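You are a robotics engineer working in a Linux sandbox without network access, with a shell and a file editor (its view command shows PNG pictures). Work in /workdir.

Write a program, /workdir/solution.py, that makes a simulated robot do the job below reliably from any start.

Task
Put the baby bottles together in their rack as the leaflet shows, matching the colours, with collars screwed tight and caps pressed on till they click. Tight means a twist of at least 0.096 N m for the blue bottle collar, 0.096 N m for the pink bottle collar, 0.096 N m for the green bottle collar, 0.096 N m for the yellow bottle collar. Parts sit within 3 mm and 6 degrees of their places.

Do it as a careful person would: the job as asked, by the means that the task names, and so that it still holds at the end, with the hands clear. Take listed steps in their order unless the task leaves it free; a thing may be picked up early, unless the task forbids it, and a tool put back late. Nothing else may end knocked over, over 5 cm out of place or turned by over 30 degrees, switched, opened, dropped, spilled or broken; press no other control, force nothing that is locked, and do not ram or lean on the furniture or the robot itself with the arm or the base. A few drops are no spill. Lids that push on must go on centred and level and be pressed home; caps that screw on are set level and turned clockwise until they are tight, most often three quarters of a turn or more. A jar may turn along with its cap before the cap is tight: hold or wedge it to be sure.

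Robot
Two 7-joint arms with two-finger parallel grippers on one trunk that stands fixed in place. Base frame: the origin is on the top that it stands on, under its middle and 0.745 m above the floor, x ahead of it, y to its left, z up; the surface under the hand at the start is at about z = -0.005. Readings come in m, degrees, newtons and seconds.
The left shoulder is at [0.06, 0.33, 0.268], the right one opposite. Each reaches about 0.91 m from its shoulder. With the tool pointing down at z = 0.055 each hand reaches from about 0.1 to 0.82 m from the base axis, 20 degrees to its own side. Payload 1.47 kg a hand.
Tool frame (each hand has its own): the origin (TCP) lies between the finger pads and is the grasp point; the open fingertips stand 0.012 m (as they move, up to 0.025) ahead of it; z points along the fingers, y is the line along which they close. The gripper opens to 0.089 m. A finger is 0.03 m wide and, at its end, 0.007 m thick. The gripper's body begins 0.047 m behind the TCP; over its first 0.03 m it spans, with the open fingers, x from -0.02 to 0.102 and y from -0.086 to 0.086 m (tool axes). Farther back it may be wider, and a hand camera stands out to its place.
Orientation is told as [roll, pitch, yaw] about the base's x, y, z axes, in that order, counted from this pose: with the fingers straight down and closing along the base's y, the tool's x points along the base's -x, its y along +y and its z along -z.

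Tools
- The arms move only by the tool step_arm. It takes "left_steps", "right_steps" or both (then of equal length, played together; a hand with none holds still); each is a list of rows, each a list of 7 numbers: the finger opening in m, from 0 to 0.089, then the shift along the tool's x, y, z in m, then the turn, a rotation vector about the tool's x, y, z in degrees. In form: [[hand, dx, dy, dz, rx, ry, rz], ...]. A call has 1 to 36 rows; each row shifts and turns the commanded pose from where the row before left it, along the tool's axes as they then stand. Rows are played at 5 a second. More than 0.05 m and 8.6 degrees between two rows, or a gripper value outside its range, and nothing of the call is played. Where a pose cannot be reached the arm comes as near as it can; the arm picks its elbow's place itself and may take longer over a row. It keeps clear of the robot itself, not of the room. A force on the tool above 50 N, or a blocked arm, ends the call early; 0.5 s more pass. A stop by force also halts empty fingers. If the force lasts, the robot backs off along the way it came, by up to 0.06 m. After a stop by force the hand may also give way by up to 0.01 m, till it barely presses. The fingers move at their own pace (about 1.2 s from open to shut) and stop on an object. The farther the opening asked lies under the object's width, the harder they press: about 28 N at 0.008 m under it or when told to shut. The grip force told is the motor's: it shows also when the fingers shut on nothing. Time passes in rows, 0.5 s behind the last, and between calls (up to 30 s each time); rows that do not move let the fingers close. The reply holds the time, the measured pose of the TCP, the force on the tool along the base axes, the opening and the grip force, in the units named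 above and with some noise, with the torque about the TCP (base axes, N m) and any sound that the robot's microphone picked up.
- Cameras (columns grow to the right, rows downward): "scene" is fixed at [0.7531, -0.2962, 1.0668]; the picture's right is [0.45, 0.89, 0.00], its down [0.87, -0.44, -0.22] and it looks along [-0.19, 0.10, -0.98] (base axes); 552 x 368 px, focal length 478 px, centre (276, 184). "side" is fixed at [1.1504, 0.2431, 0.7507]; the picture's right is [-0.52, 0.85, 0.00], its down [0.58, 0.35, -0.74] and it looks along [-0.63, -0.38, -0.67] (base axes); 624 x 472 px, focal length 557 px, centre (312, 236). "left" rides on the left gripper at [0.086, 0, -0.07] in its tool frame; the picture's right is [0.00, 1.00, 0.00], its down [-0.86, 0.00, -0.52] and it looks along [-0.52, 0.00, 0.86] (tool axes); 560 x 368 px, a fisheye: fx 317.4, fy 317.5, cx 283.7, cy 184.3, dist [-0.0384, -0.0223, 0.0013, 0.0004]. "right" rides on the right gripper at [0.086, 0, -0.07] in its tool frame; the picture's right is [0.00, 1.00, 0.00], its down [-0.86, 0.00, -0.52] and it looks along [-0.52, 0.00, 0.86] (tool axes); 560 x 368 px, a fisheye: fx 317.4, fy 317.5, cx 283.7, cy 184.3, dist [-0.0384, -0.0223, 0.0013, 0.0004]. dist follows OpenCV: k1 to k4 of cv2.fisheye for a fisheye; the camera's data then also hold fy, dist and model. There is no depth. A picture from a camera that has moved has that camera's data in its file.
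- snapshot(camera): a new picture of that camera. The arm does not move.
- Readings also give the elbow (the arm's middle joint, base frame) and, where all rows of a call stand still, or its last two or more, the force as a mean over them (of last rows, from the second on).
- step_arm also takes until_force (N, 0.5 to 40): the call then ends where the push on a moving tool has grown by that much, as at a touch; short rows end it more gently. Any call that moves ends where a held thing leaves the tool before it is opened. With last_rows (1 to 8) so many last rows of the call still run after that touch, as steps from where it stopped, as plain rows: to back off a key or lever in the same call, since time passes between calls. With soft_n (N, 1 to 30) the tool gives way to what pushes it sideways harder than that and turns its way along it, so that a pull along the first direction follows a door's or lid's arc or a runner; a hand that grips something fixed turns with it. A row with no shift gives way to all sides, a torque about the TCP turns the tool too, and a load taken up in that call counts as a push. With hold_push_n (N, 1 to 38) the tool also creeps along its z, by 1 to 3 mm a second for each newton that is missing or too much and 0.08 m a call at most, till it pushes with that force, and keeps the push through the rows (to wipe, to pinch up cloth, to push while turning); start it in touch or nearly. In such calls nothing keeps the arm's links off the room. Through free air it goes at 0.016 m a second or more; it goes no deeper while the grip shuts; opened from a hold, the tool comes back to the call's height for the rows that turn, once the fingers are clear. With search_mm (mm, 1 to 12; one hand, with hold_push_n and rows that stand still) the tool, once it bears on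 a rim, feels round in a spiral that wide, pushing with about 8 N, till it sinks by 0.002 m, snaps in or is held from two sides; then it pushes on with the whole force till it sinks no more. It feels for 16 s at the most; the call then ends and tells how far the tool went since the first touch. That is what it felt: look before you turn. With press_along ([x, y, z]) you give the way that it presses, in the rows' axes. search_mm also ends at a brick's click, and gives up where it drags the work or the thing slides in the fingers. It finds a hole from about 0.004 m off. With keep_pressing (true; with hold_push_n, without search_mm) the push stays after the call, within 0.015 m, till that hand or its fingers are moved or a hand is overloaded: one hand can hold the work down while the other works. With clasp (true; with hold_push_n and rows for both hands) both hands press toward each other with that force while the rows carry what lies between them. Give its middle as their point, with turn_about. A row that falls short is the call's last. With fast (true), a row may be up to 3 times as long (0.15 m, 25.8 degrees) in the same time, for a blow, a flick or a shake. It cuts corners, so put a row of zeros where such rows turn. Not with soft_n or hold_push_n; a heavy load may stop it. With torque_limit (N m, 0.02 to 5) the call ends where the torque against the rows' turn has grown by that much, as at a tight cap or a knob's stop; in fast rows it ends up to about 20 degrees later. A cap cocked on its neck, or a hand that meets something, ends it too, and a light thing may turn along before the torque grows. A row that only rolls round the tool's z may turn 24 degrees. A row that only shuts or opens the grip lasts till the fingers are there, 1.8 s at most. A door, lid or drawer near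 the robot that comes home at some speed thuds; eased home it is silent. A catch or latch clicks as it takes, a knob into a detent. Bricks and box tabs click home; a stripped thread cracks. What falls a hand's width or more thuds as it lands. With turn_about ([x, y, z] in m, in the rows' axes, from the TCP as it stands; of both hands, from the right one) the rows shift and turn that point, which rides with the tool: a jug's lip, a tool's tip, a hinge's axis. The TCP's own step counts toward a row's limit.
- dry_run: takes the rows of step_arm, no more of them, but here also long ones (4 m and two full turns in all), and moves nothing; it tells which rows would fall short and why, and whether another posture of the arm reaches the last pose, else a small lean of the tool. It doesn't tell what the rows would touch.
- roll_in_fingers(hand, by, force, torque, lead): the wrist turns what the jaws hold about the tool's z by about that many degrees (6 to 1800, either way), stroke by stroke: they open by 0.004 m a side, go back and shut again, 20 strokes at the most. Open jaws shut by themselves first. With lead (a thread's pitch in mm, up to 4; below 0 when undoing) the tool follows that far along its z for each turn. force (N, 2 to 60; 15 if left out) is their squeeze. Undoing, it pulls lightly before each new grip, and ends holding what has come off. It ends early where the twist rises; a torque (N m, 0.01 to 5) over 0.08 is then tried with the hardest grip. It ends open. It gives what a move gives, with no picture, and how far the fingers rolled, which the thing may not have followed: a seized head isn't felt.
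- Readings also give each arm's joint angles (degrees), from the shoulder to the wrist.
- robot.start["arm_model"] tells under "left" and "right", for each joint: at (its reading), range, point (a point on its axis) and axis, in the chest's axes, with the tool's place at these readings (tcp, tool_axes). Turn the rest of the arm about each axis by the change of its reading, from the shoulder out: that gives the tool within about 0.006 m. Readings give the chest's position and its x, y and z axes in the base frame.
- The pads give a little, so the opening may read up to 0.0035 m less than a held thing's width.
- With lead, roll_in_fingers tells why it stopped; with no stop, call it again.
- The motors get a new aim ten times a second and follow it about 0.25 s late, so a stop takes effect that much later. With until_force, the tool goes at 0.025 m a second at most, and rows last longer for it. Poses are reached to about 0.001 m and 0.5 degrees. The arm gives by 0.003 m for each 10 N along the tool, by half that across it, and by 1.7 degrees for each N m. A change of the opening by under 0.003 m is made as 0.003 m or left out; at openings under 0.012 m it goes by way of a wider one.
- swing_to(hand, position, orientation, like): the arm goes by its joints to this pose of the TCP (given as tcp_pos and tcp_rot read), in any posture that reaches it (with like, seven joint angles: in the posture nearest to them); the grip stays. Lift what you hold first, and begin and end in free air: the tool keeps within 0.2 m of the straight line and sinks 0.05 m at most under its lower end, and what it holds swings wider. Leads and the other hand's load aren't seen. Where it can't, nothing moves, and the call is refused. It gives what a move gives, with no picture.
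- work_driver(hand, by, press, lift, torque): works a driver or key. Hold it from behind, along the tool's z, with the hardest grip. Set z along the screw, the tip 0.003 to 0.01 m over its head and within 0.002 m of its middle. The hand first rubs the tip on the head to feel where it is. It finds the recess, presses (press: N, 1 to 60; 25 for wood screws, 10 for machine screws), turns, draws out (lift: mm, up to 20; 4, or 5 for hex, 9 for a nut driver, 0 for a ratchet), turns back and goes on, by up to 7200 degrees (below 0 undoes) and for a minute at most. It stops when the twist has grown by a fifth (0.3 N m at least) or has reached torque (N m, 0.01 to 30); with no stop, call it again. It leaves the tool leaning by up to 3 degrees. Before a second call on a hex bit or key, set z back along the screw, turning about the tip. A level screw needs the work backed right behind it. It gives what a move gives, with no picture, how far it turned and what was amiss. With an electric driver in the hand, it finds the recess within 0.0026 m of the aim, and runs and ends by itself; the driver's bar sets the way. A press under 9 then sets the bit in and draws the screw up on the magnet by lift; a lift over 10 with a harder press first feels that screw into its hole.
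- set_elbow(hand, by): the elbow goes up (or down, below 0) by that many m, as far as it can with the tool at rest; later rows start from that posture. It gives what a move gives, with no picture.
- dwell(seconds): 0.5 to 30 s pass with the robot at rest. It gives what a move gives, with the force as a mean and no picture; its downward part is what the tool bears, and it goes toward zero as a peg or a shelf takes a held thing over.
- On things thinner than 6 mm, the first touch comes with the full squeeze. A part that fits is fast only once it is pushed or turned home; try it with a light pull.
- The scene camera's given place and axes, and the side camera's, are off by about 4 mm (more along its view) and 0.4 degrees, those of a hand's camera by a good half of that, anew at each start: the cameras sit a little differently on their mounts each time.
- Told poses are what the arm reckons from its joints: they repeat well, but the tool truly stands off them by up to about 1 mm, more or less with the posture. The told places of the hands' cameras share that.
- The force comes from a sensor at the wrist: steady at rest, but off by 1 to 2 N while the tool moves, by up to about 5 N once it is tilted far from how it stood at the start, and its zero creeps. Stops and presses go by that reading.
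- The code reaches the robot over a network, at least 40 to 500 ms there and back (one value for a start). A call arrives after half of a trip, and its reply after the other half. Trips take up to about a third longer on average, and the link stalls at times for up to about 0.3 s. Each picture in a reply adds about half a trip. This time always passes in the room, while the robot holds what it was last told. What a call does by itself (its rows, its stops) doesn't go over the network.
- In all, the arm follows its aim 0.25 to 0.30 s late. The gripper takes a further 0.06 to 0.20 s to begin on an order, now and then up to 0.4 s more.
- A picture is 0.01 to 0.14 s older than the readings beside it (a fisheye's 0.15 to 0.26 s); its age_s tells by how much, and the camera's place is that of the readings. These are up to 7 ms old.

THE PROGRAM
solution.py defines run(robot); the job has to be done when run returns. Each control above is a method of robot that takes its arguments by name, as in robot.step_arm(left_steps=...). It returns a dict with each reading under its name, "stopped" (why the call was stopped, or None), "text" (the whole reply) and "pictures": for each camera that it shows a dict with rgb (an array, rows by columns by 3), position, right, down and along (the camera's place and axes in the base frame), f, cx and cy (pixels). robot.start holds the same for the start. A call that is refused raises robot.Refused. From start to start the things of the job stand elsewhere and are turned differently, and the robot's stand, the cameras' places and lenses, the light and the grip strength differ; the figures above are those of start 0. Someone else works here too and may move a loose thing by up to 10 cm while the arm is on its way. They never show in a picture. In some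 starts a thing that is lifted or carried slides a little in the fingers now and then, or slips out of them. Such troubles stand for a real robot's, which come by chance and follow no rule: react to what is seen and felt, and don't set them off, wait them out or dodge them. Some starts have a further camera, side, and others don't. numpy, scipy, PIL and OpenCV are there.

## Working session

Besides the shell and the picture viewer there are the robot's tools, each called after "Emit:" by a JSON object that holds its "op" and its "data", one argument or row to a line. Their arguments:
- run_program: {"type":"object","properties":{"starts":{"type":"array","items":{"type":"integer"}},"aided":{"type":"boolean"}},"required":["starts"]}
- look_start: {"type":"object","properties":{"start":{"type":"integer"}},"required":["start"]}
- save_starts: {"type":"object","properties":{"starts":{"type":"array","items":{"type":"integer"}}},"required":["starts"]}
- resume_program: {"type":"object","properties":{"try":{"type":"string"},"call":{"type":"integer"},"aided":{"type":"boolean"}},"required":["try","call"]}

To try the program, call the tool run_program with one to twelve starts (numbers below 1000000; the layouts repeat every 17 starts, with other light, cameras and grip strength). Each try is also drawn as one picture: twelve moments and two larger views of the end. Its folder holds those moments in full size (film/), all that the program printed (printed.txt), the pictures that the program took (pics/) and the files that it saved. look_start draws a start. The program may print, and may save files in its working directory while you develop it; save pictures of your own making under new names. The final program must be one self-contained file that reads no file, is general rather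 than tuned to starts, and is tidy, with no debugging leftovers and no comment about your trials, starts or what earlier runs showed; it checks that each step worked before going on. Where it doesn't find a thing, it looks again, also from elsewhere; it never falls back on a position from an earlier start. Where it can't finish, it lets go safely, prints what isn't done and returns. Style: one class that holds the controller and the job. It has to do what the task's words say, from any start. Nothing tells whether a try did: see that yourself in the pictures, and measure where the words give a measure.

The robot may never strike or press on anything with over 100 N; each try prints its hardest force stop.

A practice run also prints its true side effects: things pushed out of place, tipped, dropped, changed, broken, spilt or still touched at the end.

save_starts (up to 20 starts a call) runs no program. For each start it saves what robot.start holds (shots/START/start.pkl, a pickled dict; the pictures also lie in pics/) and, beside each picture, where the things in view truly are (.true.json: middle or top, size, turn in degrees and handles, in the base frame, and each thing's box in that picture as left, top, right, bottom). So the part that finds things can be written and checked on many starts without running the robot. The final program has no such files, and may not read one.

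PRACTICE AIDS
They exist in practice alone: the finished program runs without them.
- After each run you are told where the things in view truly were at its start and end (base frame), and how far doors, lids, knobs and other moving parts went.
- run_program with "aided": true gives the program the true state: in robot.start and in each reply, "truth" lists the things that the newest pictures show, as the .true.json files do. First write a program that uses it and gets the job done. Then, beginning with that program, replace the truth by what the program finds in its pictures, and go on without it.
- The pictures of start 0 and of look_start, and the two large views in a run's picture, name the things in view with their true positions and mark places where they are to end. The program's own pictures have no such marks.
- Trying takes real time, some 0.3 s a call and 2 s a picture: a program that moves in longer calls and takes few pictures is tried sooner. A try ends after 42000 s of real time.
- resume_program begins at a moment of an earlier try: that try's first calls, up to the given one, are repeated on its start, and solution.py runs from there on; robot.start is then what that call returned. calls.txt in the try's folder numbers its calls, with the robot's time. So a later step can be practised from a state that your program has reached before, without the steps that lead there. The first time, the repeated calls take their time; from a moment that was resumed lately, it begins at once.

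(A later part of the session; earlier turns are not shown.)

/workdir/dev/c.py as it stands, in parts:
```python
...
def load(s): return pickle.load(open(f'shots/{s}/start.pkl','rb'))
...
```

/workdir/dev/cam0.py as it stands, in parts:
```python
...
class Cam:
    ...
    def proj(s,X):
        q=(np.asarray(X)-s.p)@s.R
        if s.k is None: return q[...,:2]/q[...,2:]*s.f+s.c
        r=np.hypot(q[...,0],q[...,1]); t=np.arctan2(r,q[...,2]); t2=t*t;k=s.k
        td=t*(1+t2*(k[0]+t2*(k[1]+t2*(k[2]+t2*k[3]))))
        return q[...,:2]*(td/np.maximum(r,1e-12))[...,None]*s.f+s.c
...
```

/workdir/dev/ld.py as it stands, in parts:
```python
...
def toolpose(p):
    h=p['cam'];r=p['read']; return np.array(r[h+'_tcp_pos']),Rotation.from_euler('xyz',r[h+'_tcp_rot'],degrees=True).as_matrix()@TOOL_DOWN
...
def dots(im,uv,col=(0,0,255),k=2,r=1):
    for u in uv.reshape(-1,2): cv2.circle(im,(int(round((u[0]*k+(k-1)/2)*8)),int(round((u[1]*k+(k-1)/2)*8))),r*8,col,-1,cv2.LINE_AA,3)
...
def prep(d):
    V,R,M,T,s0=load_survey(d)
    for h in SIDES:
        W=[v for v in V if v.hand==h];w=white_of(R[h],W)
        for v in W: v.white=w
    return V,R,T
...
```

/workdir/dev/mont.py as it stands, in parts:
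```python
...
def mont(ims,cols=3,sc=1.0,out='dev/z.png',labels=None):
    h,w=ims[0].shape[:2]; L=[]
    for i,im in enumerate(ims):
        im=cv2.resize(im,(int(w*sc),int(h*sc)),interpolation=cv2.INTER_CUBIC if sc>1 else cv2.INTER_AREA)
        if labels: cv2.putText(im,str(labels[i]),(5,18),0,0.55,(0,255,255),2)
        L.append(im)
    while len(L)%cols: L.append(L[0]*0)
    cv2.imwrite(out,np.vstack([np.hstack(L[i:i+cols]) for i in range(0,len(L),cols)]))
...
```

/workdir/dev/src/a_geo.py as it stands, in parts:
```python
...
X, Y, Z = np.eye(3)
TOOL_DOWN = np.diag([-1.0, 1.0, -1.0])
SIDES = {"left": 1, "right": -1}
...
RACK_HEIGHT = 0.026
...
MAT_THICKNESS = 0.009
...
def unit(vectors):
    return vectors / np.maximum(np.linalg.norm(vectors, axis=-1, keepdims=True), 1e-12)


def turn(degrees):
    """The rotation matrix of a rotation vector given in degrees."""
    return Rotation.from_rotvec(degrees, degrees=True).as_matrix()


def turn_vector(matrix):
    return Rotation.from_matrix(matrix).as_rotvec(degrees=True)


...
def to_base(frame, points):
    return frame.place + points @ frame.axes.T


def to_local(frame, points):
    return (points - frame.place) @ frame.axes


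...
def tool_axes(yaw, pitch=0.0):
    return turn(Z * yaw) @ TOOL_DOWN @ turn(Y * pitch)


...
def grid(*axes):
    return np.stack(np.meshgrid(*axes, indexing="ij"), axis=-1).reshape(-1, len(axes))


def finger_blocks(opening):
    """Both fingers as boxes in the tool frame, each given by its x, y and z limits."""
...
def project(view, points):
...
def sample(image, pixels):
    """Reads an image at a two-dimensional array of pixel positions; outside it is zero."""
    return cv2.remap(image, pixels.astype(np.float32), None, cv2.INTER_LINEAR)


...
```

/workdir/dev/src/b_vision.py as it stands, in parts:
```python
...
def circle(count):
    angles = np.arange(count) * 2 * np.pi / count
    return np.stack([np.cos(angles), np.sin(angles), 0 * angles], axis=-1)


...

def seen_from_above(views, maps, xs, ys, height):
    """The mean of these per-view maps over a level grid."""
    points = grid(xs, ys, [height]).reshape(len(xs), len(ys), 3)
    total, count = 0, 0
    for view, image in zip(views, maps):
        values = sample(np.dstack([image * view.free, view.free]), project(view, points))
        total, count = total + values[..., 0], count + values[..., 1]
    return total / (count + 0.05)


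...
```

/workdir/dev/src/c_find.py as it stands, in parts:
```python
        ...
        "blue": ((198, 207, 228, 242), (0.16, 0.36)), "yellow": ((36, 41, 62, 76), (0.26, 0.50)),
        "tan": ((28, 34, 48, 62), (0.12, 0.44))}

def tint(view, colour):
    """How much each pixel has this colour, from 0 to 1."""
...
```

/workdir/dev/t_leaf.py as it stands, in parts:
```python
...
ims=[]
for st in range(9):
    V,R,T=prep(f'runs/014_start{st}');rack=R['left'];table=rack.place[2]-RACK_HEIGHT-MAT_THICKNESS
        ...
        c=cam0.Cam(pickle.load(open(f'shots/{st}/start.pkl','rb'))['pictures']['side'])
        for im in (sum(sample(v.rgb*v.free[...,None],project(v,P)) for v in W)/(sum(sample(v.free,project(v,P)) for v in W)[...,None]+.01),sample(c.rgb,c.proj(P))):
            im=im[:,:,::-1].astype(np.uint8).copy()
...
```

```bash
cd /workdir; cat > dev/t_body.py <<'E'
exec(open('dev/ld.py').read())
import cam0
def body(opening):
    return finger_blocks(opening)+[((-0.02,0.02),(-opening/2-0.042,opening/2+0.042),(-0.10,-0.047)),((-0.04,0.04),(-0.055,0.055),(-0.25,-0.062)),((-0.068,-0.03),(-0.024,0.024),(-0.135,-0.088)),((0.068,0.104),(-0.018,0.018),(-0.10,-0.058)),((0.03,0.095),(-0.008,0.008),(-0.15,-0.085))]
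ims=[]
for st,h in ((10,'left'),(16,'left'),(1,'left'),(4,'left'),(3,'right'),(14,'left')):
    s=pickle.load(open(f'shots/{st}/start.pkl','rb'));c=cam0.Cam(s['pictures']['side'])
    t,R=toolpose(dict(cam=h,read=s));T=Record(place=t,axes=R);k=3
    im=cv2.resize((255*(c.rgb[:,:,::-1]/255.)**0.6).astype(np.uint8),None,fx=k,fy=k,interpolation=cv2.INTER_CUBIC)
    for i,b in enumerate(body(0.089)[8:]):
        G=grid(*b);u=c.proj(to_base(T,G))*k+1
        for a in range(8):
            for d in (1,2,4):
                if not a&d: cv2.line(im,tuple(u[a].round().astype(int)),tuple(u[a|d].round().astype(int)),[(0,0,255),(0,200,0),(255,0,0),(0,255,255),(255,0,255)][i],1)
    u=c.proj(to_base(T,np.array([[0.01,0,-0.07]])))[0]*k
    ims.append(cv2.getRectSubPix(im,(560,480),(int(u[0]),int(u[1]))))
mont(ims,3,1)
E
python dev/t_body.py; cat dev/mont.py
```

```text
import sys,glob,cv2,numpy as np,os
def mont(ims,cols=3,sc=1.0,out='dev/z.png',labels=None):
    h,w=ims[0].shape[:2]; L=[]
    for i,im in enumerate(ims):
        im=cv2.resize(im,(int(w*sc),int(h*sc)),interpolation=cv2.INTER_CUBIC if sc>1 else cv2.INTER_AREA)
        if labels: cv2.putText(im,str(labels[i]),(5,18),0,0.55,(0,255,255),2)
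        L.append(im)
    while len(L)%cols: L.append(L[0]*0)
    cv2.imwrite(out,np.vstack([np.hstack(L[i:i+cols]) for i in range(0,len(L),cols)]))
if __name__=='__main__':
    cols=int(sys.argv[1]);sc=float(sys.argv[2]);fs=sys.argv[3:]
    mont([cv2.imread(f) for f in fs],cols,sc,labels=[os.path.basename(f)[:-4] for f in fs])
```

View /workdir/dev/z.png

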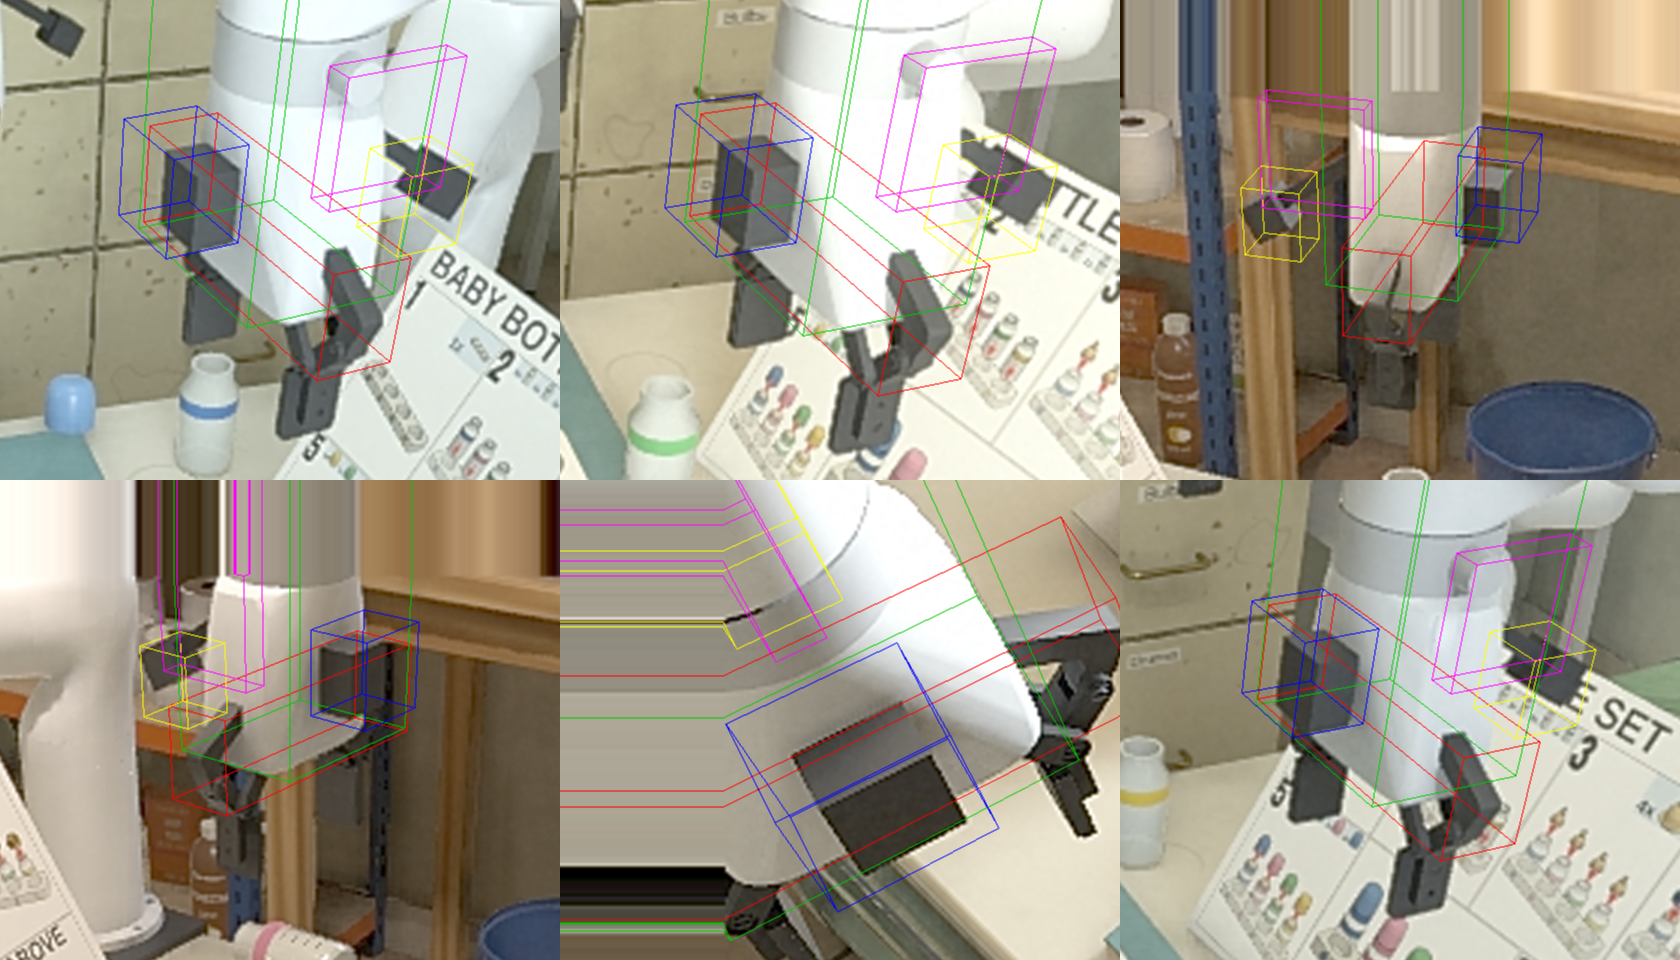

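```bash
cd /workdir; export OMP_NUM_THREADS=1 OPENBLAS_NUM_THREADS=1; sed -e 's/for st in range(9):/for st in (0,4,6):/' -e 's/for v in W)\/(sum(sample(v.free,project(v,P)) for v in W)/for v in V[2:4]+V[9:11])\/(sum(sample(v.free,project(v,P)) for v in V[2:4]+V[9:11])/' dev/t_leaf.py > dev/t_leaf2.py; python dev/t_leaf2.py
```

```text
0 [-14.1534  -2.3702  59.5098] -4.81 mat [ 0.048 -0.029  0.277  0.775  0.054]
4 [-14.7694   3.7611  48.9979] -4.82 mat [ 0.068 -0.037  0.324  0.794  0.727]
6 [-14.723   -2.0661  48.699 ] -4.69 mat [ 0.049 -0.031  0.279  0.784  0.198]
```

View /workdir/dev/z.png

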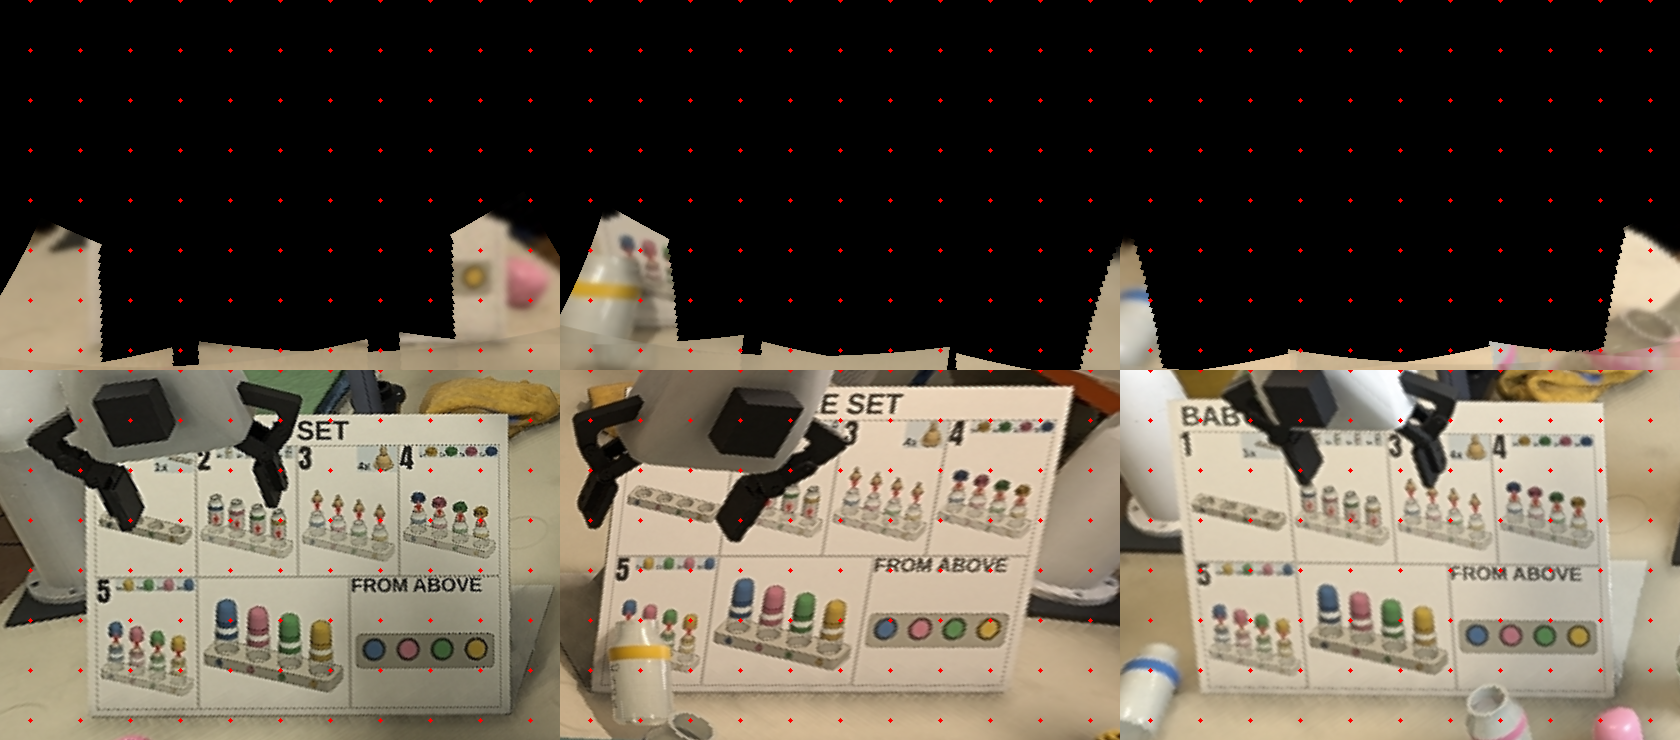

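```bash
cd /workdir; export OMP_NUM_THREADS=1 OPENBLAS_NUM_THREADS=1
python - <<'E'
p='dev/src/c_find.py';s=open(p).read()
s=s.replace('''        "tan": ((28, 34, 48, 62), (0.12, 0.44))}''','''        "tan": ((28, 34, 48, 62), (0.12, 0.44)), "teal": ((155, 168, 200, 210), (0.05, 0.2))}''')
s+='''

# The leaflet's coloured discs and caps: how far each lies across the sheet from its middle, and up the sheet.
LEAFLET_MARKS = {"blue": ((0.074, 0.069), (-0.073, 0.109)), "pink": ((0.108, 0.069), (-0.042, 0.102)),
                 "green": ((0.142, 0.069), (-0.011, 0.095)), "yellow": ((0.176, 0.069), (0.021, 0.087))}
SHEET_AXES = np.array([Y, turn(Y * -28) @ Z])


def find_leaflet(views, rack):
    """Points spread over the leaflet, which leans behind the rack and is found by its coloured marks."""
    table = rack.place[2] - RACK_HEIGHT - MAT_THICKNESS
    places = to_base(rack, grid(np.arange(-0.28, -0.05, 0.003), np.arange(-0.15, 0.15, 0.003), [table - rack.place[2]]))
    turns = rack.axes @ turn(np.outer(np.arange(-20, 21), Z))
    scores = 0
    for colour, marks in LEAFLET_MARKS.items():
        maps = [np.dstack([cv2.GaussianBlur(tint(v, colour), (0, 0), 3) * v.free, v.free]) for v in views]
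        for mark in marks @ SHEET_AXES:
            seen = sum(sample(image, project(v, places[:, None] + turns @ mark)) for v, image in zip(views, maps))
            scores = scores + seen[..., 0] / (seen[..., 1] + 0.3)
    place, yaw = np.unravel_index(scores.argmax(), scores.shape)
    sheet = grid(np.linspace(-0.214, 0.214, 37), np.linspace(0, 0.305, 31)) @ SHEET_AXES
    return to_base(Record(place=places[place], axes=turns[yaw]), sheet)


def find_mat(views, rack):
    """The mat, which lies square under the rack, with its limits along the rack's x and y."""
    mat = Record(place=rack.place - Z * RACK_HEIGHT, axes=rack.axes)
    spans = np.arange(-0.25, 0.35, 0.002), np.arange(-0.55, 0.55, 0.002)
    teal = seen_from_above(views, [tint(view, "teal") for view in views], *spans, 0, mat) > 0.5
    mat.limits = np.array([span[share > share.max() / 3][[0, -1]] for span, share in zip(spans, (teal.sum(1), teal.sum(0)))])
    return mat


def floor_height(mat, points, margin=0.0):
    """The height of the mat, taken as wider by the margin, or else of the table under these points."""
    local = to_local(mat, points)[..., :2]
    beside = np.maximum(mat.limits[:, 0] - local, local - mat.limits[:, 1]).max(axis=-1) > margin
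    return mat.place[2] - MAT_THICKNESS * beside
'''
open(p,'w').write(s)
p='dev/src/b_vision.py';s=open(p).read()
s=s.replace('''def seen_from_above(views, maps, xs, ys, height):
    """The mean of these per-view maps over a level grid."""
    points = grid(xs, ys, [height]).reshape(len(xs), len(ys), 3)''','''def seen_from_above(views, maps, xs, ys, height, frame=BASE):
    """The mean of these per-view maps over a level grid."""
    points = to_base(frame, grid(xs, ys, [height])).reshape(len(xs), len(ys), 3)''')
open(p,'w').write(s)
p='dev/src/a_geo.py';s=open(p).read()
s=s.replace('''TOOL_DOWN = np''','''BASE = Record(place=np.zeros(3), axes=np.eye(3))
TOOL_DOWN = np''')
open(p,'w').write(s)
E
cat > dev/t_lm.py <<'E'
exec(open('dev/ld.py').read())
import cam0,time
ims=[]
for st in range(9):
    V,R,T=prep(f'runs/014_start{st}');rack=R['left'];t0=time.time()
    L=find_leaflet(V,rack);t1=time.time();L1=find_leaflet(V[:1],rack);m=find_mat(V,rack)
    a=to_local(rack,L[[0,-31]]);print(st,a[:,:2].ravel(),'one view',np.abs(L1-L).max().round(3),'mat',m.limits.ravel(),round(t1-t0,1))
    c=cam0.Cam(pickle.load(open(f'shots/{st}/start.pkl','rb'))['pictures']['scene']);im=c.rgb[:,:,::-1].astype(np.uint8).copy()
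    G=L.reshape(37,31,3);dots(im,c.proj(np.vstack([G[0],G[-1],G[:,0],G[:,-1]])),k=1);dots(im,c.proj(to_base(m,grid(*m.limits,[0]))),(0,255,255),1,2);ims.append(im)
mont(ims,3,1)
E
python dev/t_lm.py
```

```text
0 [-0.1525 -0.1929 -0.1375  0.2349] one view 0.0 mat [-0.09   0.184 -0.356  0.356] 3.5
1 [-0.1226 -0.2248 -0.1674  0.2008] one view 0.007 mat [-0.09   0.186 -0.356  0.358] 2.9
2 [-0.1286 -0.3208 -0.1734  0.1048] one view 0.007 mat [-0.09   0.186 -0.356  0.358] 3.0
3 [-0.1374 -0.2338 -0.0926  0.1918] one view 0.031 mat [-0.09   0.184 -0.356  0.356] 2.7
4 [-0.1541 -0.2435 -0.1839  0.1835] one view 0.0 mat [-0.09   0.186 -0.356  0.358] 2.7
5 [-0.1869 -0.1355 -0.1571  0.2915] one view 0.011 mat [-0.09   0.186 -0.356  0.358] 2.8
6 [-0.1832 -0.2137 -0.1608  0.2137] one view 0.004 mat [-0.088  0.186 -0.356  0.358] 2.7
7 [-0.1637 -0.205  -0.1563  0.223 ] one view 0.011 mat [-0.09   0.184 -0.356  0.356] 3.0
8 [-0.1832 -0.1867 -0.1608  0.2407] one view 0.007 mat [-0.09   0.184 -0.356  0.358] 2.9
```

View /workdir/dev/z.png

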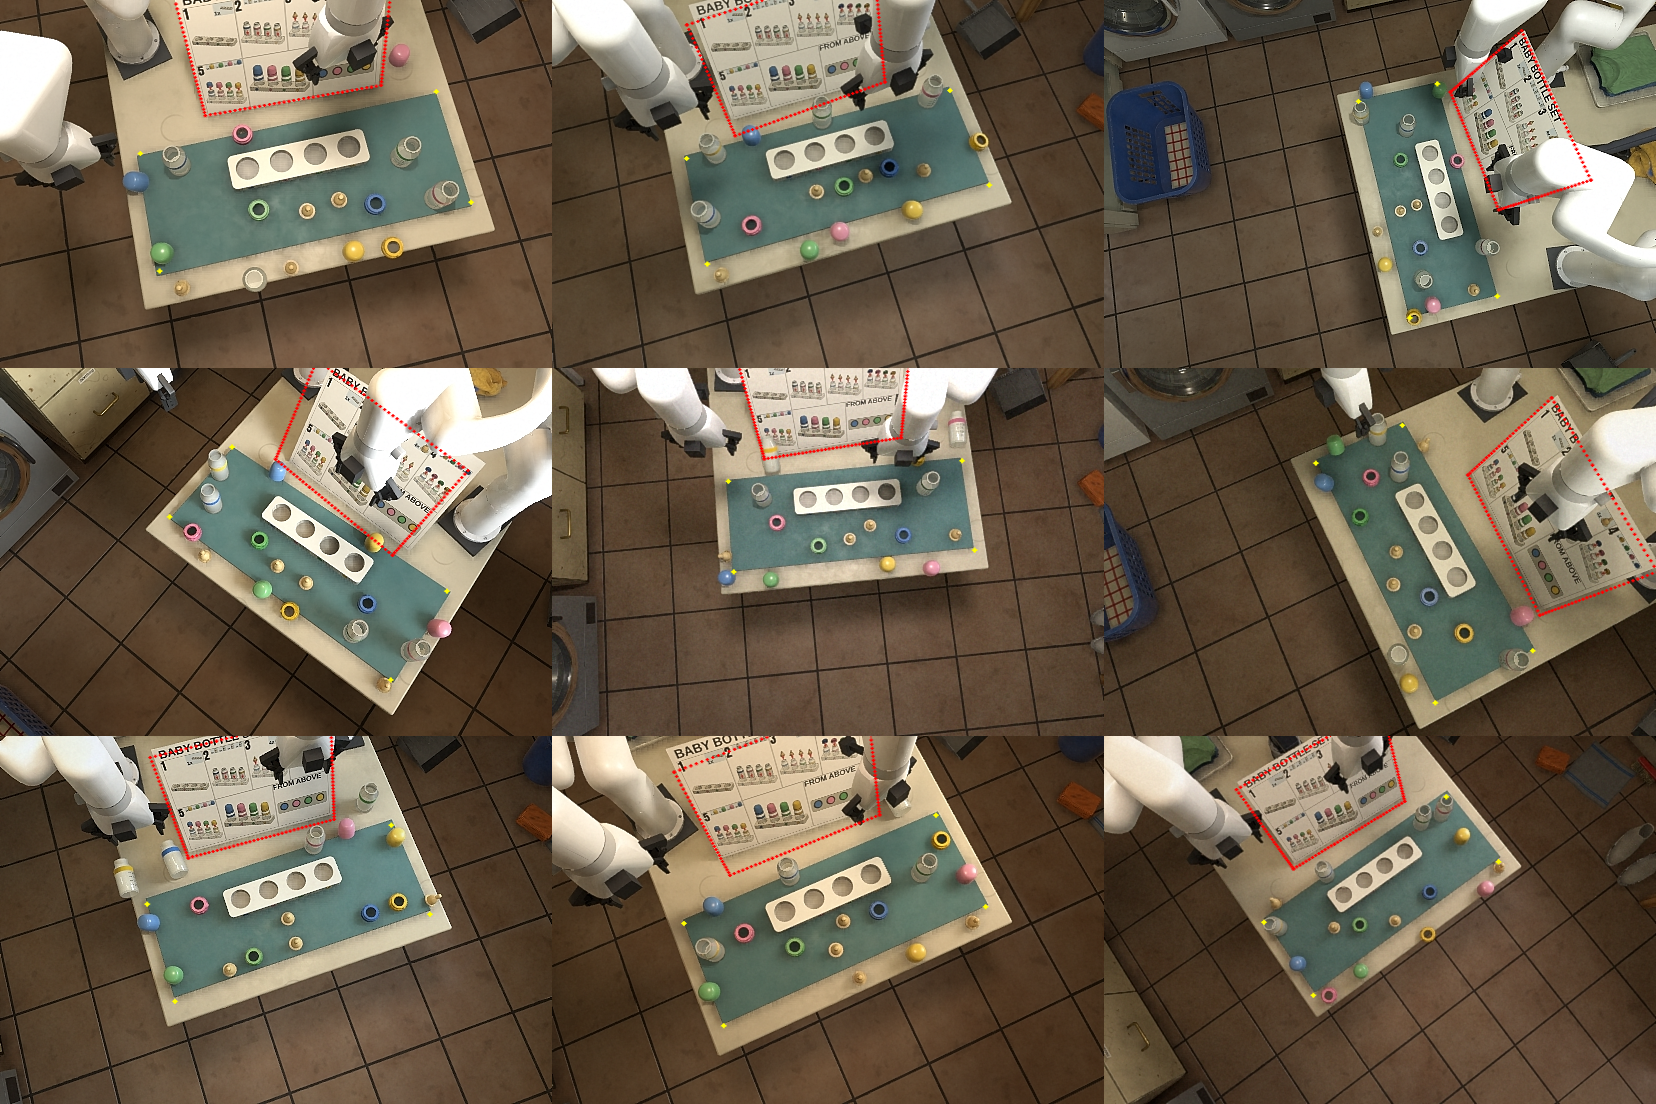

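```bash
cd /workdir; export OMP_NUM_THREADS=1 OPENBLAS_NUM_THREADS=1
cat > dev/t_lm2.py <<'E'
exec(open('dev/ld.py').read())
import cam0,time
ims=[]
for st in (0,3,7):
    V,R,T=prep(f'runs/014_start{st}');rack=R['left']
    L=find_leaflet(V,rack).reshape(37,31,3);o=L[18,0];u=unit(L[-1,0]-L[0,0]);s=unit(L[0,-1]-L[0,0])
    P=(o+grid(np.arange(0.33,-0.02,-0.001),np.arange(-.25,.25,0.001))@[s,u]).reshape(350,500,3)
    c=cam0.Cam(pickle.load(open(f'shots/{st}/start.pkl','rb'))['pictures']['side'])
    for im in (sum(sample(v.rgb*v.free[...,None],project(v,P)) for v in V)/(sum(sample(v.free,project(v,P)) for v in V)[...,None]+.01),sample(c.rgb,c.proj(P))):
        im=im[:,:,::-1].astype(np.uint8).copy();cv2.rectangle(im,(36,25),(464,330),(0,0,255))
        for m in LEAFLET_MARKS.values():
            for a,b in m: cv2.circle(im,(int(250+a*1000),int(330-b*1000)),2,(0,0,255),-1)
        ims.append(im)
mont(ims[::2]+ims[1::2],3,1)
E
python dev/t_lm2.py
```

```text
(no output)
```

View /workdir/dev/z.png

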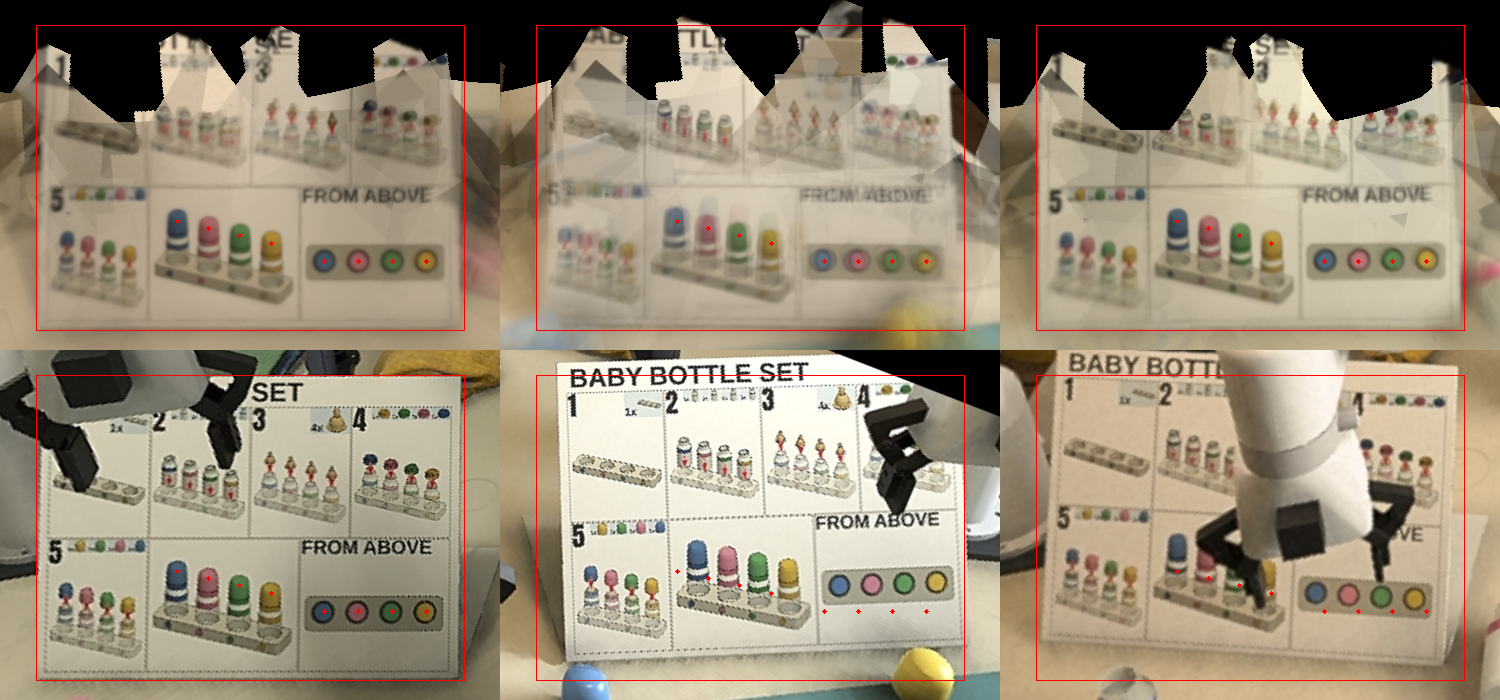

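```bash
cd /workdir; for s in 3 7; do head -9 runs/014_start$s/log.txt | grep swing | cut -c1-250; python - <<E
import pickle
s=pickle.load(open('shots/$s/start.pkl','rb'));print([s[k] for k in ('left_tcp_pos','left_joint angles','right_tcp_pos','right_joint angles')])
E
done; ls runs/014_start3/film; python - <<E
import pickle
for i in range(17):
    s=pickle.load(open(f'shots/{i}/start.pkl','rb'));print(i,[s[k] for k in ('left_tcp_pos','left_tcp_rot','right_tcp_pos')])
E
```

```text
swing[-35. -18.   0. 118.   0.  79. -15.] t 3.4 left [0.3796, 0.5505, 0.33] [0.2, 0.0, -159.9] F [0.0, 0.1, 0.0] T [0.0, 0.01, 0.0] w 0.0888 0.0 [-35.1, -17.6, 0.3, 118.1, 0.3, 79.5, -14.8] None []
swing[-34. -18.   0. 118.   0.  79. -14.] t 7.0 right [0.3796, -0.5502, 0.3301] [0.0, -0.1, 159.9] F [-0.2, 0.0, 0.3] T [0.01, -0.04, 0.0] w 0.0888 0.0 [-34.9, -17.6, 0.3, 118.1, 0.1, 79.6, -14.5] None []
swing[ 45. -28.   0. 138. -28.  51.  60.] t 9.4 left [0.402, 0.0796, 0.3154] [-0.2, 31.2, 179.9] F [-0.8, -2.9, -0.1] T [0.37, -0.12, 0.21] w 0.0888 0.1 [42.9, -27.6, 2.2, 137.8, -27.3, 50.1, 59.1] None []
swing[  13. -106.    0.  167.  -13.   90.   22.] t 14.9 left [0.2173, 0.3484, 0.2954] [0.2, 30.9, -167.7] F [-0.4, -2.4, 0.7] T [0.31, 0.0, 0.18] w 0.0888 0.0 [-62.4, -68.3, 5.9, 153.0, -151.3, -74.6, 130.4] None []
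swing[-10. -33.   0. 148.  -2.  34.   4.] t 20.1 left [0.4723, 0.4026, 0.2952] [0.0, 31.1, -167.8] F [-0.6, -2.4, 0.7] T [0.3, -0.03, 0.18] w 0.0888 0.0 [-9.6, -33.3, 0.0, 148.2, -2.4, 34.0, 4.2] None []
swing[ 20. -19.   0. 135. -25.  40.  49.] t 23.4 left [0.5135, 0.2066, 0.2959] [-0.1, 31.2, -168.1] F [-0.5, -2.4, 0.6] T [0.31, -0.02, 0.18] w 0.0888 0.1 [19.1, -19.5, 1.3, 135.6, -25.1, 39.8, 48.4] None []
[[0.3742, 0.1159, 0.3069], [40.1, -19.3, -5.0, 123.3, -1.7, 75.9, -144.1], [0.5496, -0.3302, 0.307], [103.9, -33.4, -83.3, 99.8, -33.3, 85.4, -155.1]]
swing[-35. -18.   0. 118.   0.  79. -15.] t 3.4 left [0.3794, 0.55, 0.33] [0.1, 0.1, -159.8] F [-0.4, 0.5, -0.2] T [-0.07, -0.05, 0.0] w 0.0887 0.0 [-34.4, -17.7, -0.2, 118.2, 0.1, 79.4, -14.4] None []
swing[-34. -18.   0. 118.   0.  79. -15.] t 6.8 right [0.3796, -0.5508, 0.3303] [0.0, 0.0, 160.1] F [0.2, -0.2, -0.1] T [0.02, 0.02, 0.01] w 0.0887 0.0 [-35.0, -17.6, 0.3, 118.1, 0.1, 79.4, -14.8] None ['the right upper arm leant on something, up to 
swing[ 45. -28.   0. 138. -28.  51.  60.] t 9.3 left [0.4023, 0.079, 0.3154] [-0.2, 31.0, 179.7] F [-0.3, 0.6, 0.9] T [-0.06, 0.07, -0.04] w 0.0887 0.1 [43.1, -27.4, 1.9, 137.6, -27.2, 50.3, 58.8] None []
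swing[ 16. -41.   0. 153.  -0.  37.   0.] t 12.9 left [0.4307, 0.2221, 0.2957] [0.0, 30.8, 164.0] F [-0.1, 0.0, 0.7] T [0.03, 0.06, -0.01] w 0.0887 0.1 [16.2, -40.9, 0.1, 152.7, -0.1, 37.4, 0.3] None []
swing[ 16.  12.   0. 103.  -0.  34.   0.] t 16.9 left [0.6808, 0.1502, 0.2961] [0.0, 30.8, 164.0] F [-0.2, 0.4, 0.4] T [-0.02, 0.02, -0.03] w 0.0887 0.1 [15.6, 11.8, 0.7, 103.3, -0.5, 34.1, 0.5] None []
swing[ 36.  19.   0.  93. -16.  40.  29.] t 19.6 left [0.6259, -0.0416, 0.296] [0.1, 30.8, 164.3] F [-0.1, 0.5, 0.2] T [-0.06, 0.02, -0.05] w 0.0887 0.0 [33.5, 18.9, 2.4, 92.7, -16.6, 40.3, 29.8] None []
[[0.4617, 0.0395, 0.2577], [24.5, 3.9, 11.7, 107.5, -0.8, 68.6, -143.5], [0.3466, -0.4057, 0.3441], [71.4, -67.5, -41.7, 124.6, -41.0, 110.6, -144.4]]
00_0s.png
01_7s.png
02_15s.png
03_20s.png
04_26s.png
05_33s.png
06_38s.png
07_43s.png
08_50s.png
09_56s.png
10_64s.png
11_68s.png
0 [[0.4619, -0.0306, 0.3271], [0.0, 0.0, 0.0], [0.4082, -0.4999, 0.2518]]
1 [[0.511, 0.0152, 0.3132], [0.0, 0.0, 0.0], [0.4072, -0.3453, 0.3134]]
2 [[0.3796, 0.0981, 0.3196], [-0.1, 0.0, 0.1], [0.4114, -0.2109, 0.2672]]
3 [[0.3742, 0.1159, 0.3069], [0.0, 0.0, 0.0], [0.5496, -0.3302, 0.307]]
4 [[0.4448, 0.1276, 0.2522], [0.0, 0.0, 0.0], [0.4402, -0.3021, 0.2728]]
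5 [[0.3869, 0.0609, 0.3236], [0.0, 0.0, 0.0], [0.5495, -0.3298, 0.3237]]
6 [[0.3746, 0.1149, 0.3493], [0.0, 0.0, 0.1], [0.3938, -0.2433, 0.2968]]
7 [[0.4617, 0.0395, 0.2577], [-0.1, -0.1, -0.1], [0.3466, -0.4057, 0.3441]]
8 [[0.3903, 0.0392, 0.3315], [-0.1, -0.1, 0.1], [0.3693, -0.2781, 0.331]]
9 [[0.3879, 0.0507, 0.2829], [0.0, 0.0, 0.0], [0.4312, -0.2972, 0.3362]]
10 [[0.4622, 0.013, 0.3359], [0.1, 0.1, -0.1], [0.4519, -0.4546, 0.2547]]
11 [[0.3909, 0.0323, 0.3148], [0.0, -0.1, 0.1], [0.365, -0.2843, 0.3187]]
12 [[0.3613, 0.1496, 0.3286], [-0.1, 0.1, 0.1], [0.3606, -0.1528, 0.3473]]
13 [[0.4545, 0.0873, 0.262], [0.0, 0.0, 0.0], [0.4337, -0.3299, 0.2616]]
14 [[0.4463, 0.1211, 0.2582], [0.0, 0.1, 0.0], [0.3615, -0.2887, 0.3224]]
15 [[0.3791, 0.1006, 0.302], [-0.1, -0.1, 0.1], [0.4006, -0.2313, 0.3075]]
16 [[0.446, 0.1235, 0.2781], [0.0, 0.0, 0.0], [0.4143, -0.3365, 0.2522]]
```

View /workdir/runs/014_start3/film.png

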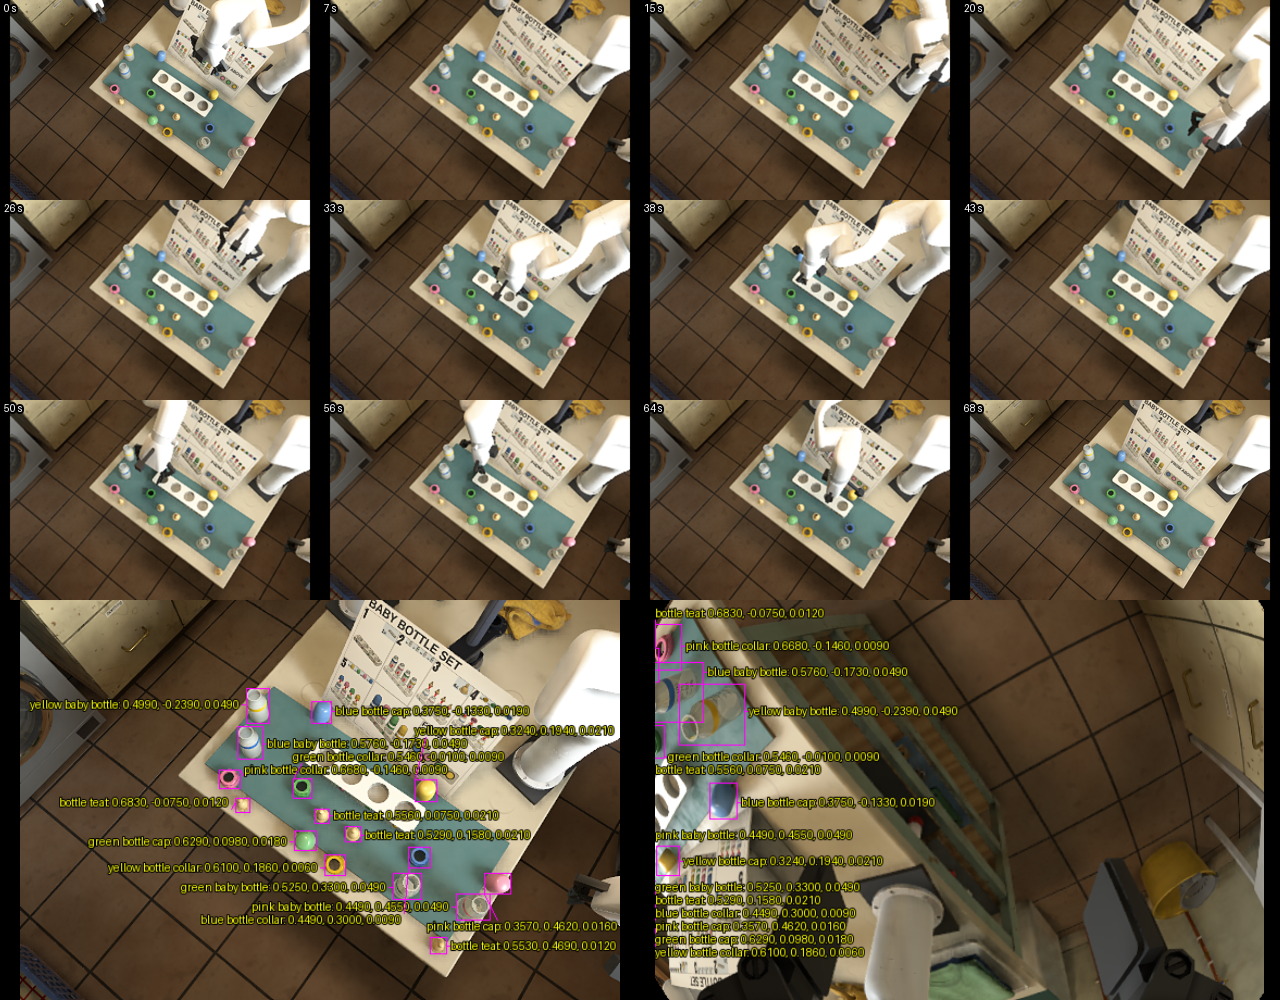

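```bash
cd /workdir; grep -h -v "None \[\]" runs/014_start*/log.txt | cut -c1-420; grep -c -v "None \[\]" runs/014_start*/log.txt
cat > dev/src/d_arm.py <<'E'


def arm_pose(arm, angles):
    """The tool's poses and the joints' points and axes, for rows of joint angles."""
    axes, shift, joints, hinges = np.tile(np.eye(3), (len(angles), 1, 1)), arm.chest, [], []
    for point, axis, change in zip(arm.point, unit(arm.axis), (angles - arm.at).T):
        joints.append(shift + axes @ point)
        hinges.append(axes @ axis)
        axes = axes @ turn(np.outer(change, axis))
        shift = joints[-1] - axes @ point
    return Record(place=shift + axes @ arm.tcp, axes=axes @ arm.tool_axes.T,
                  joints=np.stack(joints, axis=1), hinges=np.stack(hinges, axis=1))


# Joint angles between which the arm works well, with its elbow up and clear of its limits.
EASY_ANGLES = np.array([(-120, 120), (-60, 95), (-1, 1), (38, 166), (-125, 125), (-70, 150), (-165, 165)])


def joint_angles(arm, poses):
    """The elbow-up joint angles for rows of tool poses, and which of the poses they reach."""
    offsets = poses.place - arm.chest - arm.point[0]
    angles = np.tile([0.0, 10, 0, 100, 0, 70, 0], (len(offsets), 1))
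    angles[:, 0] = np.degrees(np.arctan2(offsets[:, 1], offsets[:, 0])) * arm.axis[0, 2]
    for _ in range(25):
        now = arm_pose(arm, angles)
        miss = np.hstack([poses.place - now.place, 0.3 * (poses.axes - now.axes)[:, :, 2]])
        jacobian = np.dstack([np.cross(now.hinges, now.place[:, None] - now.joints),
                              0.3 * np.cross(now.hinges, now.axes[:, None, :, 2])])
        jacobian[:, [2, 6]] = 0
        step = np.linalg.solve(jacobian @ jacobian.swapaxes(1, 2) + 1e-4 * np.eye(7), jacobian @ miss[..., None])[..., 0]
        angles += np.degrees(step) / np.maximum(np.abs(step).max(axis=1, keepdims=True) / 0.3, 1)
    angles[:, 6] = np.sum(turn_vector(poses.axes @ now.axes.swapaxes(1, 2)) * now.hinges[:, 6], axis=1)
    easy = ((angles > EASY_ANGLES[:, 0]) & (angles < EASY_ANGLES[:, 1])).all(axis=1)
    return angles, easy & (np.linalg.norm(miss, axis=1) < 0.001)
E
cat >> dev/ld.py <<'E'
def arms_of(s): return {h:Record(chest=np.array(s['chest position']),**{k:np.array(v) for k,v in s['arm_model'][h].items()}) for h in SIDES}
def start_of(i): return pickle.load(open(f'/workdir/shots/{i}/start.pkl','rb'))
E
python - <<'E'
exec(open('dev/ld.py').read())
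s=start_of(7);A=arms_of(s)
P=arm_pose(A['right'],np.linspace(s['right_joint angles'],[-35.0, -17.6, 0.3, 118.1, 0.1, 79.4, -14.8],7));print(np.hstack([P.place,P.joints[:,3],P.joints[:,5]]).round(2))
P=arm_pose(A['left'],np.linspace(s['left_joint angles'],[-35.0, -17.6, 0.3, 118.1, 0.1, 79.4, -14.8],7));print(np.hstack([P.place,P.joints[:,3],P.joints[:,5]]).round(2))
r=np.arange(.15,.8,.05)
for z in (0.03,0.22,0.33):
    q,ok=joint_angles(A['left'],Record(place=grid(r+.06,[.33],[z]),axes=np.tile(tool_axes(180),(len(r),1,1))));print(z,q[:,1].round(),q[:,3].round(),ok*1)
for i in range(17): s=start_of(i);print(i,np.round(s['left_joint angles']).astype(int),np.round(s['right_joint angles']).astype(int),np.round(s['right_elbow'],2))
E
```

```text
swing[-34. -18.   0. 118.   0.  79. -15.] t 6.8 right [0.3796, -0.5508, 0.3303] [0.0, 0.0, 160.1] F [0.2, -0.2, -0.1] T [0.02, 0.02, 0.01] w 0.0887 0.0 [-35.0, -17.6, 0.3, 118.1, 0.1, 79.4, -14.8] None ['the right upper arm leant on something, up to 9 N']
runs/014_start0/log.txt:0
runs/014_start1/log.txt:0
runs/014_start2/log.txt:0
runs/014_start3/log.txt:0
runs/014_start4/log.txt:0
runs/014_start5/log.txt:0
runs/014_start6/log.txt:0
runs/014_start7/log.txt:1
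runs/014_start8/log.txt:0
[[ 0.35 -0.41  0.34  0.01 -0.58  0.42  0.29 -0.45  0.59]
 [ 0.33 -0.42  0.38 -0.05 -0.53  0.46  0.24 -0.45  0.62]
 [ 0.32 -0.43  0.4  -0.09 -0.47  0.49  0.23 -0.43  0.64]
 [ 0.33 -0.44  0.41 -0.09 -0.4   0.52  0.24 -0.41  0.65]
 [ 0.35 -0.46  0.39 -0.06 -0.34  0.54  0.27 -0.42  0.63]
 [ 0.37 -0.5   0.37 -0.02 -0.31  0.55  0.3  -0.45  0.61]
 [ 0.38 -0.55  0.33  0.03 -0.31  0.56  0.32 -0.51  0.58]]
[[0.46 0.04 0.26 0.12 0.29 0.56 0.4  0.09 0.5 ]
 [0.5  0.13 0.27 0.11 0.31 0.56 0.43 0.16 0.52]
 [0.51 0.23 0.29 0.09 0.32 0.56 0.44 0.24 0.53]
 [0.5  0.33 0.3  0.08 0.33 0.57 0.43 0.32 0.55]
 [0.48 0.41 0.31 0.06 0.33 0.57 0.4  0.39 0.56]
 [0.44 0.49 0.32 0.04 0.32 0.57 0.37 0.46 0.57]
 [0.38 0.55 0.33 0.03 0.31 0.56 0.32 0.51 0.58]]
0.03 [-58. -29. -15.  -6.   2.  10.  17.  24.  31.  39.  49.  62.  73.] [194. 183. 173. 164. 154. 144. 133. 122. 109.  95.  79.  55.  35.] [0 0 0 1 1 1 1 1 1 1 1 1 0]
0.22 [-75. -60. -46. -34. -23. -13.  -3.   6.  16.  26.  38.  65.  68.] [166. 162. 156. 149. 141. 132. 122. 111.  98.  84.  64.  17.  14.] [0 1 1 1 1 1 1 1 1 1 1 0 0]
0.33 [-66. -56. -45. -35. -25. -15.  -6.   4.  15.  27.  52.  58.  60.] [145. 142. 137. 131. 124. 116. 107.  95.  82.  64.  23.  14.  14.] [0 1 1 1 1 1 1 1 1 1 0 0 0]
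0 [  29   13   14   85   -3   82 -136] [-65 -20  34 130  12  68 143] [ 0.06 -0.26  0.56]
1 [  15   15   24   85   -6   81 -141] [  68  -47  -48  125  -33   90 -149] [ 0.03 -0.52  0.49]
2 [  49  -17  -11  119   -3   78 -141] [  65  -27  -39  130  -18   72 -145] [ 0.05 -0.43  0.55]
3 [  40  -19   -5  123   -2   76 -144] [ 104  -33  -83  100  -33   85 -155] [ 0.15 -0.47  0.52]
4 [  37   -8   -9  121   -1   66 -151] [  75  -38  -55  126  -31   80 -148] [ 0.06 -0.5   0.52]
5 [  36  -11    3  113    1   78 -141] [ 106  -38  -80   96  -38   91 -152] [ 0.16 -0.48  0.5 ]
6 [  51  -19  -14  116   -4   83 -141] [  63  -35  -38  130  -21   80 -145] [ 0.03 -0.47  0.53]
7 [  24    4   12  108   -1   69 -144] [  71  -68  -42  125  -41  111 -144] [ 0.01 -0.58  0.42]
8 [  37   -8    4  108    0   79 -139] [  62  -43  -35  128  -23   89 -145] [ 0.01 -0.49  0.51]
9 [  36   -9    4  118    1   71 -140] [  81  -44  -52  118  -33   92 -143] [ 0.07 -0.51  0.5 ]
10 [  27    7   12   91   -2   82 -141] [-63 -16  41 125  12  68 153] [ 0.07 -0.27  0.56]
11 [  44   -7   -2  110    0   77 -138] [  61  -44  -35  131  -24   88 -145] [ 0.   -0.5   0.51]
12 [  58  -27  -21  124   -9   81 -140] [  61  -28  -23  121  -11   85 -139] [ 0.03 -0.42  0.55]
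13 [  25   -2    7  114    0   68 -149] [  40  -25  -35  131  -15   70 -167] [ 0.02 -0.41  0.55]
14 [  39   -7  -10  119   -1   68 -150] [  60  -46  -35  131  -24   89 -146] [-0.  -0.5  0.5]
15 [  49  -17  -12  122   -4   75 -141] [  64  -32  -37  127  -19   81 -145] [ 0.04 -0.45  0.54]
16 [  39   -8  -10  117   -2   71 -151] [  70  -48  -55  133  -38   82 -146] [ 0.03 -0.53  0.49]
```

```bash
cd /workdir; python dev/mont.py 3 1 runs/014_start7/film/0[0-2]*
```

```text
(no output)
```

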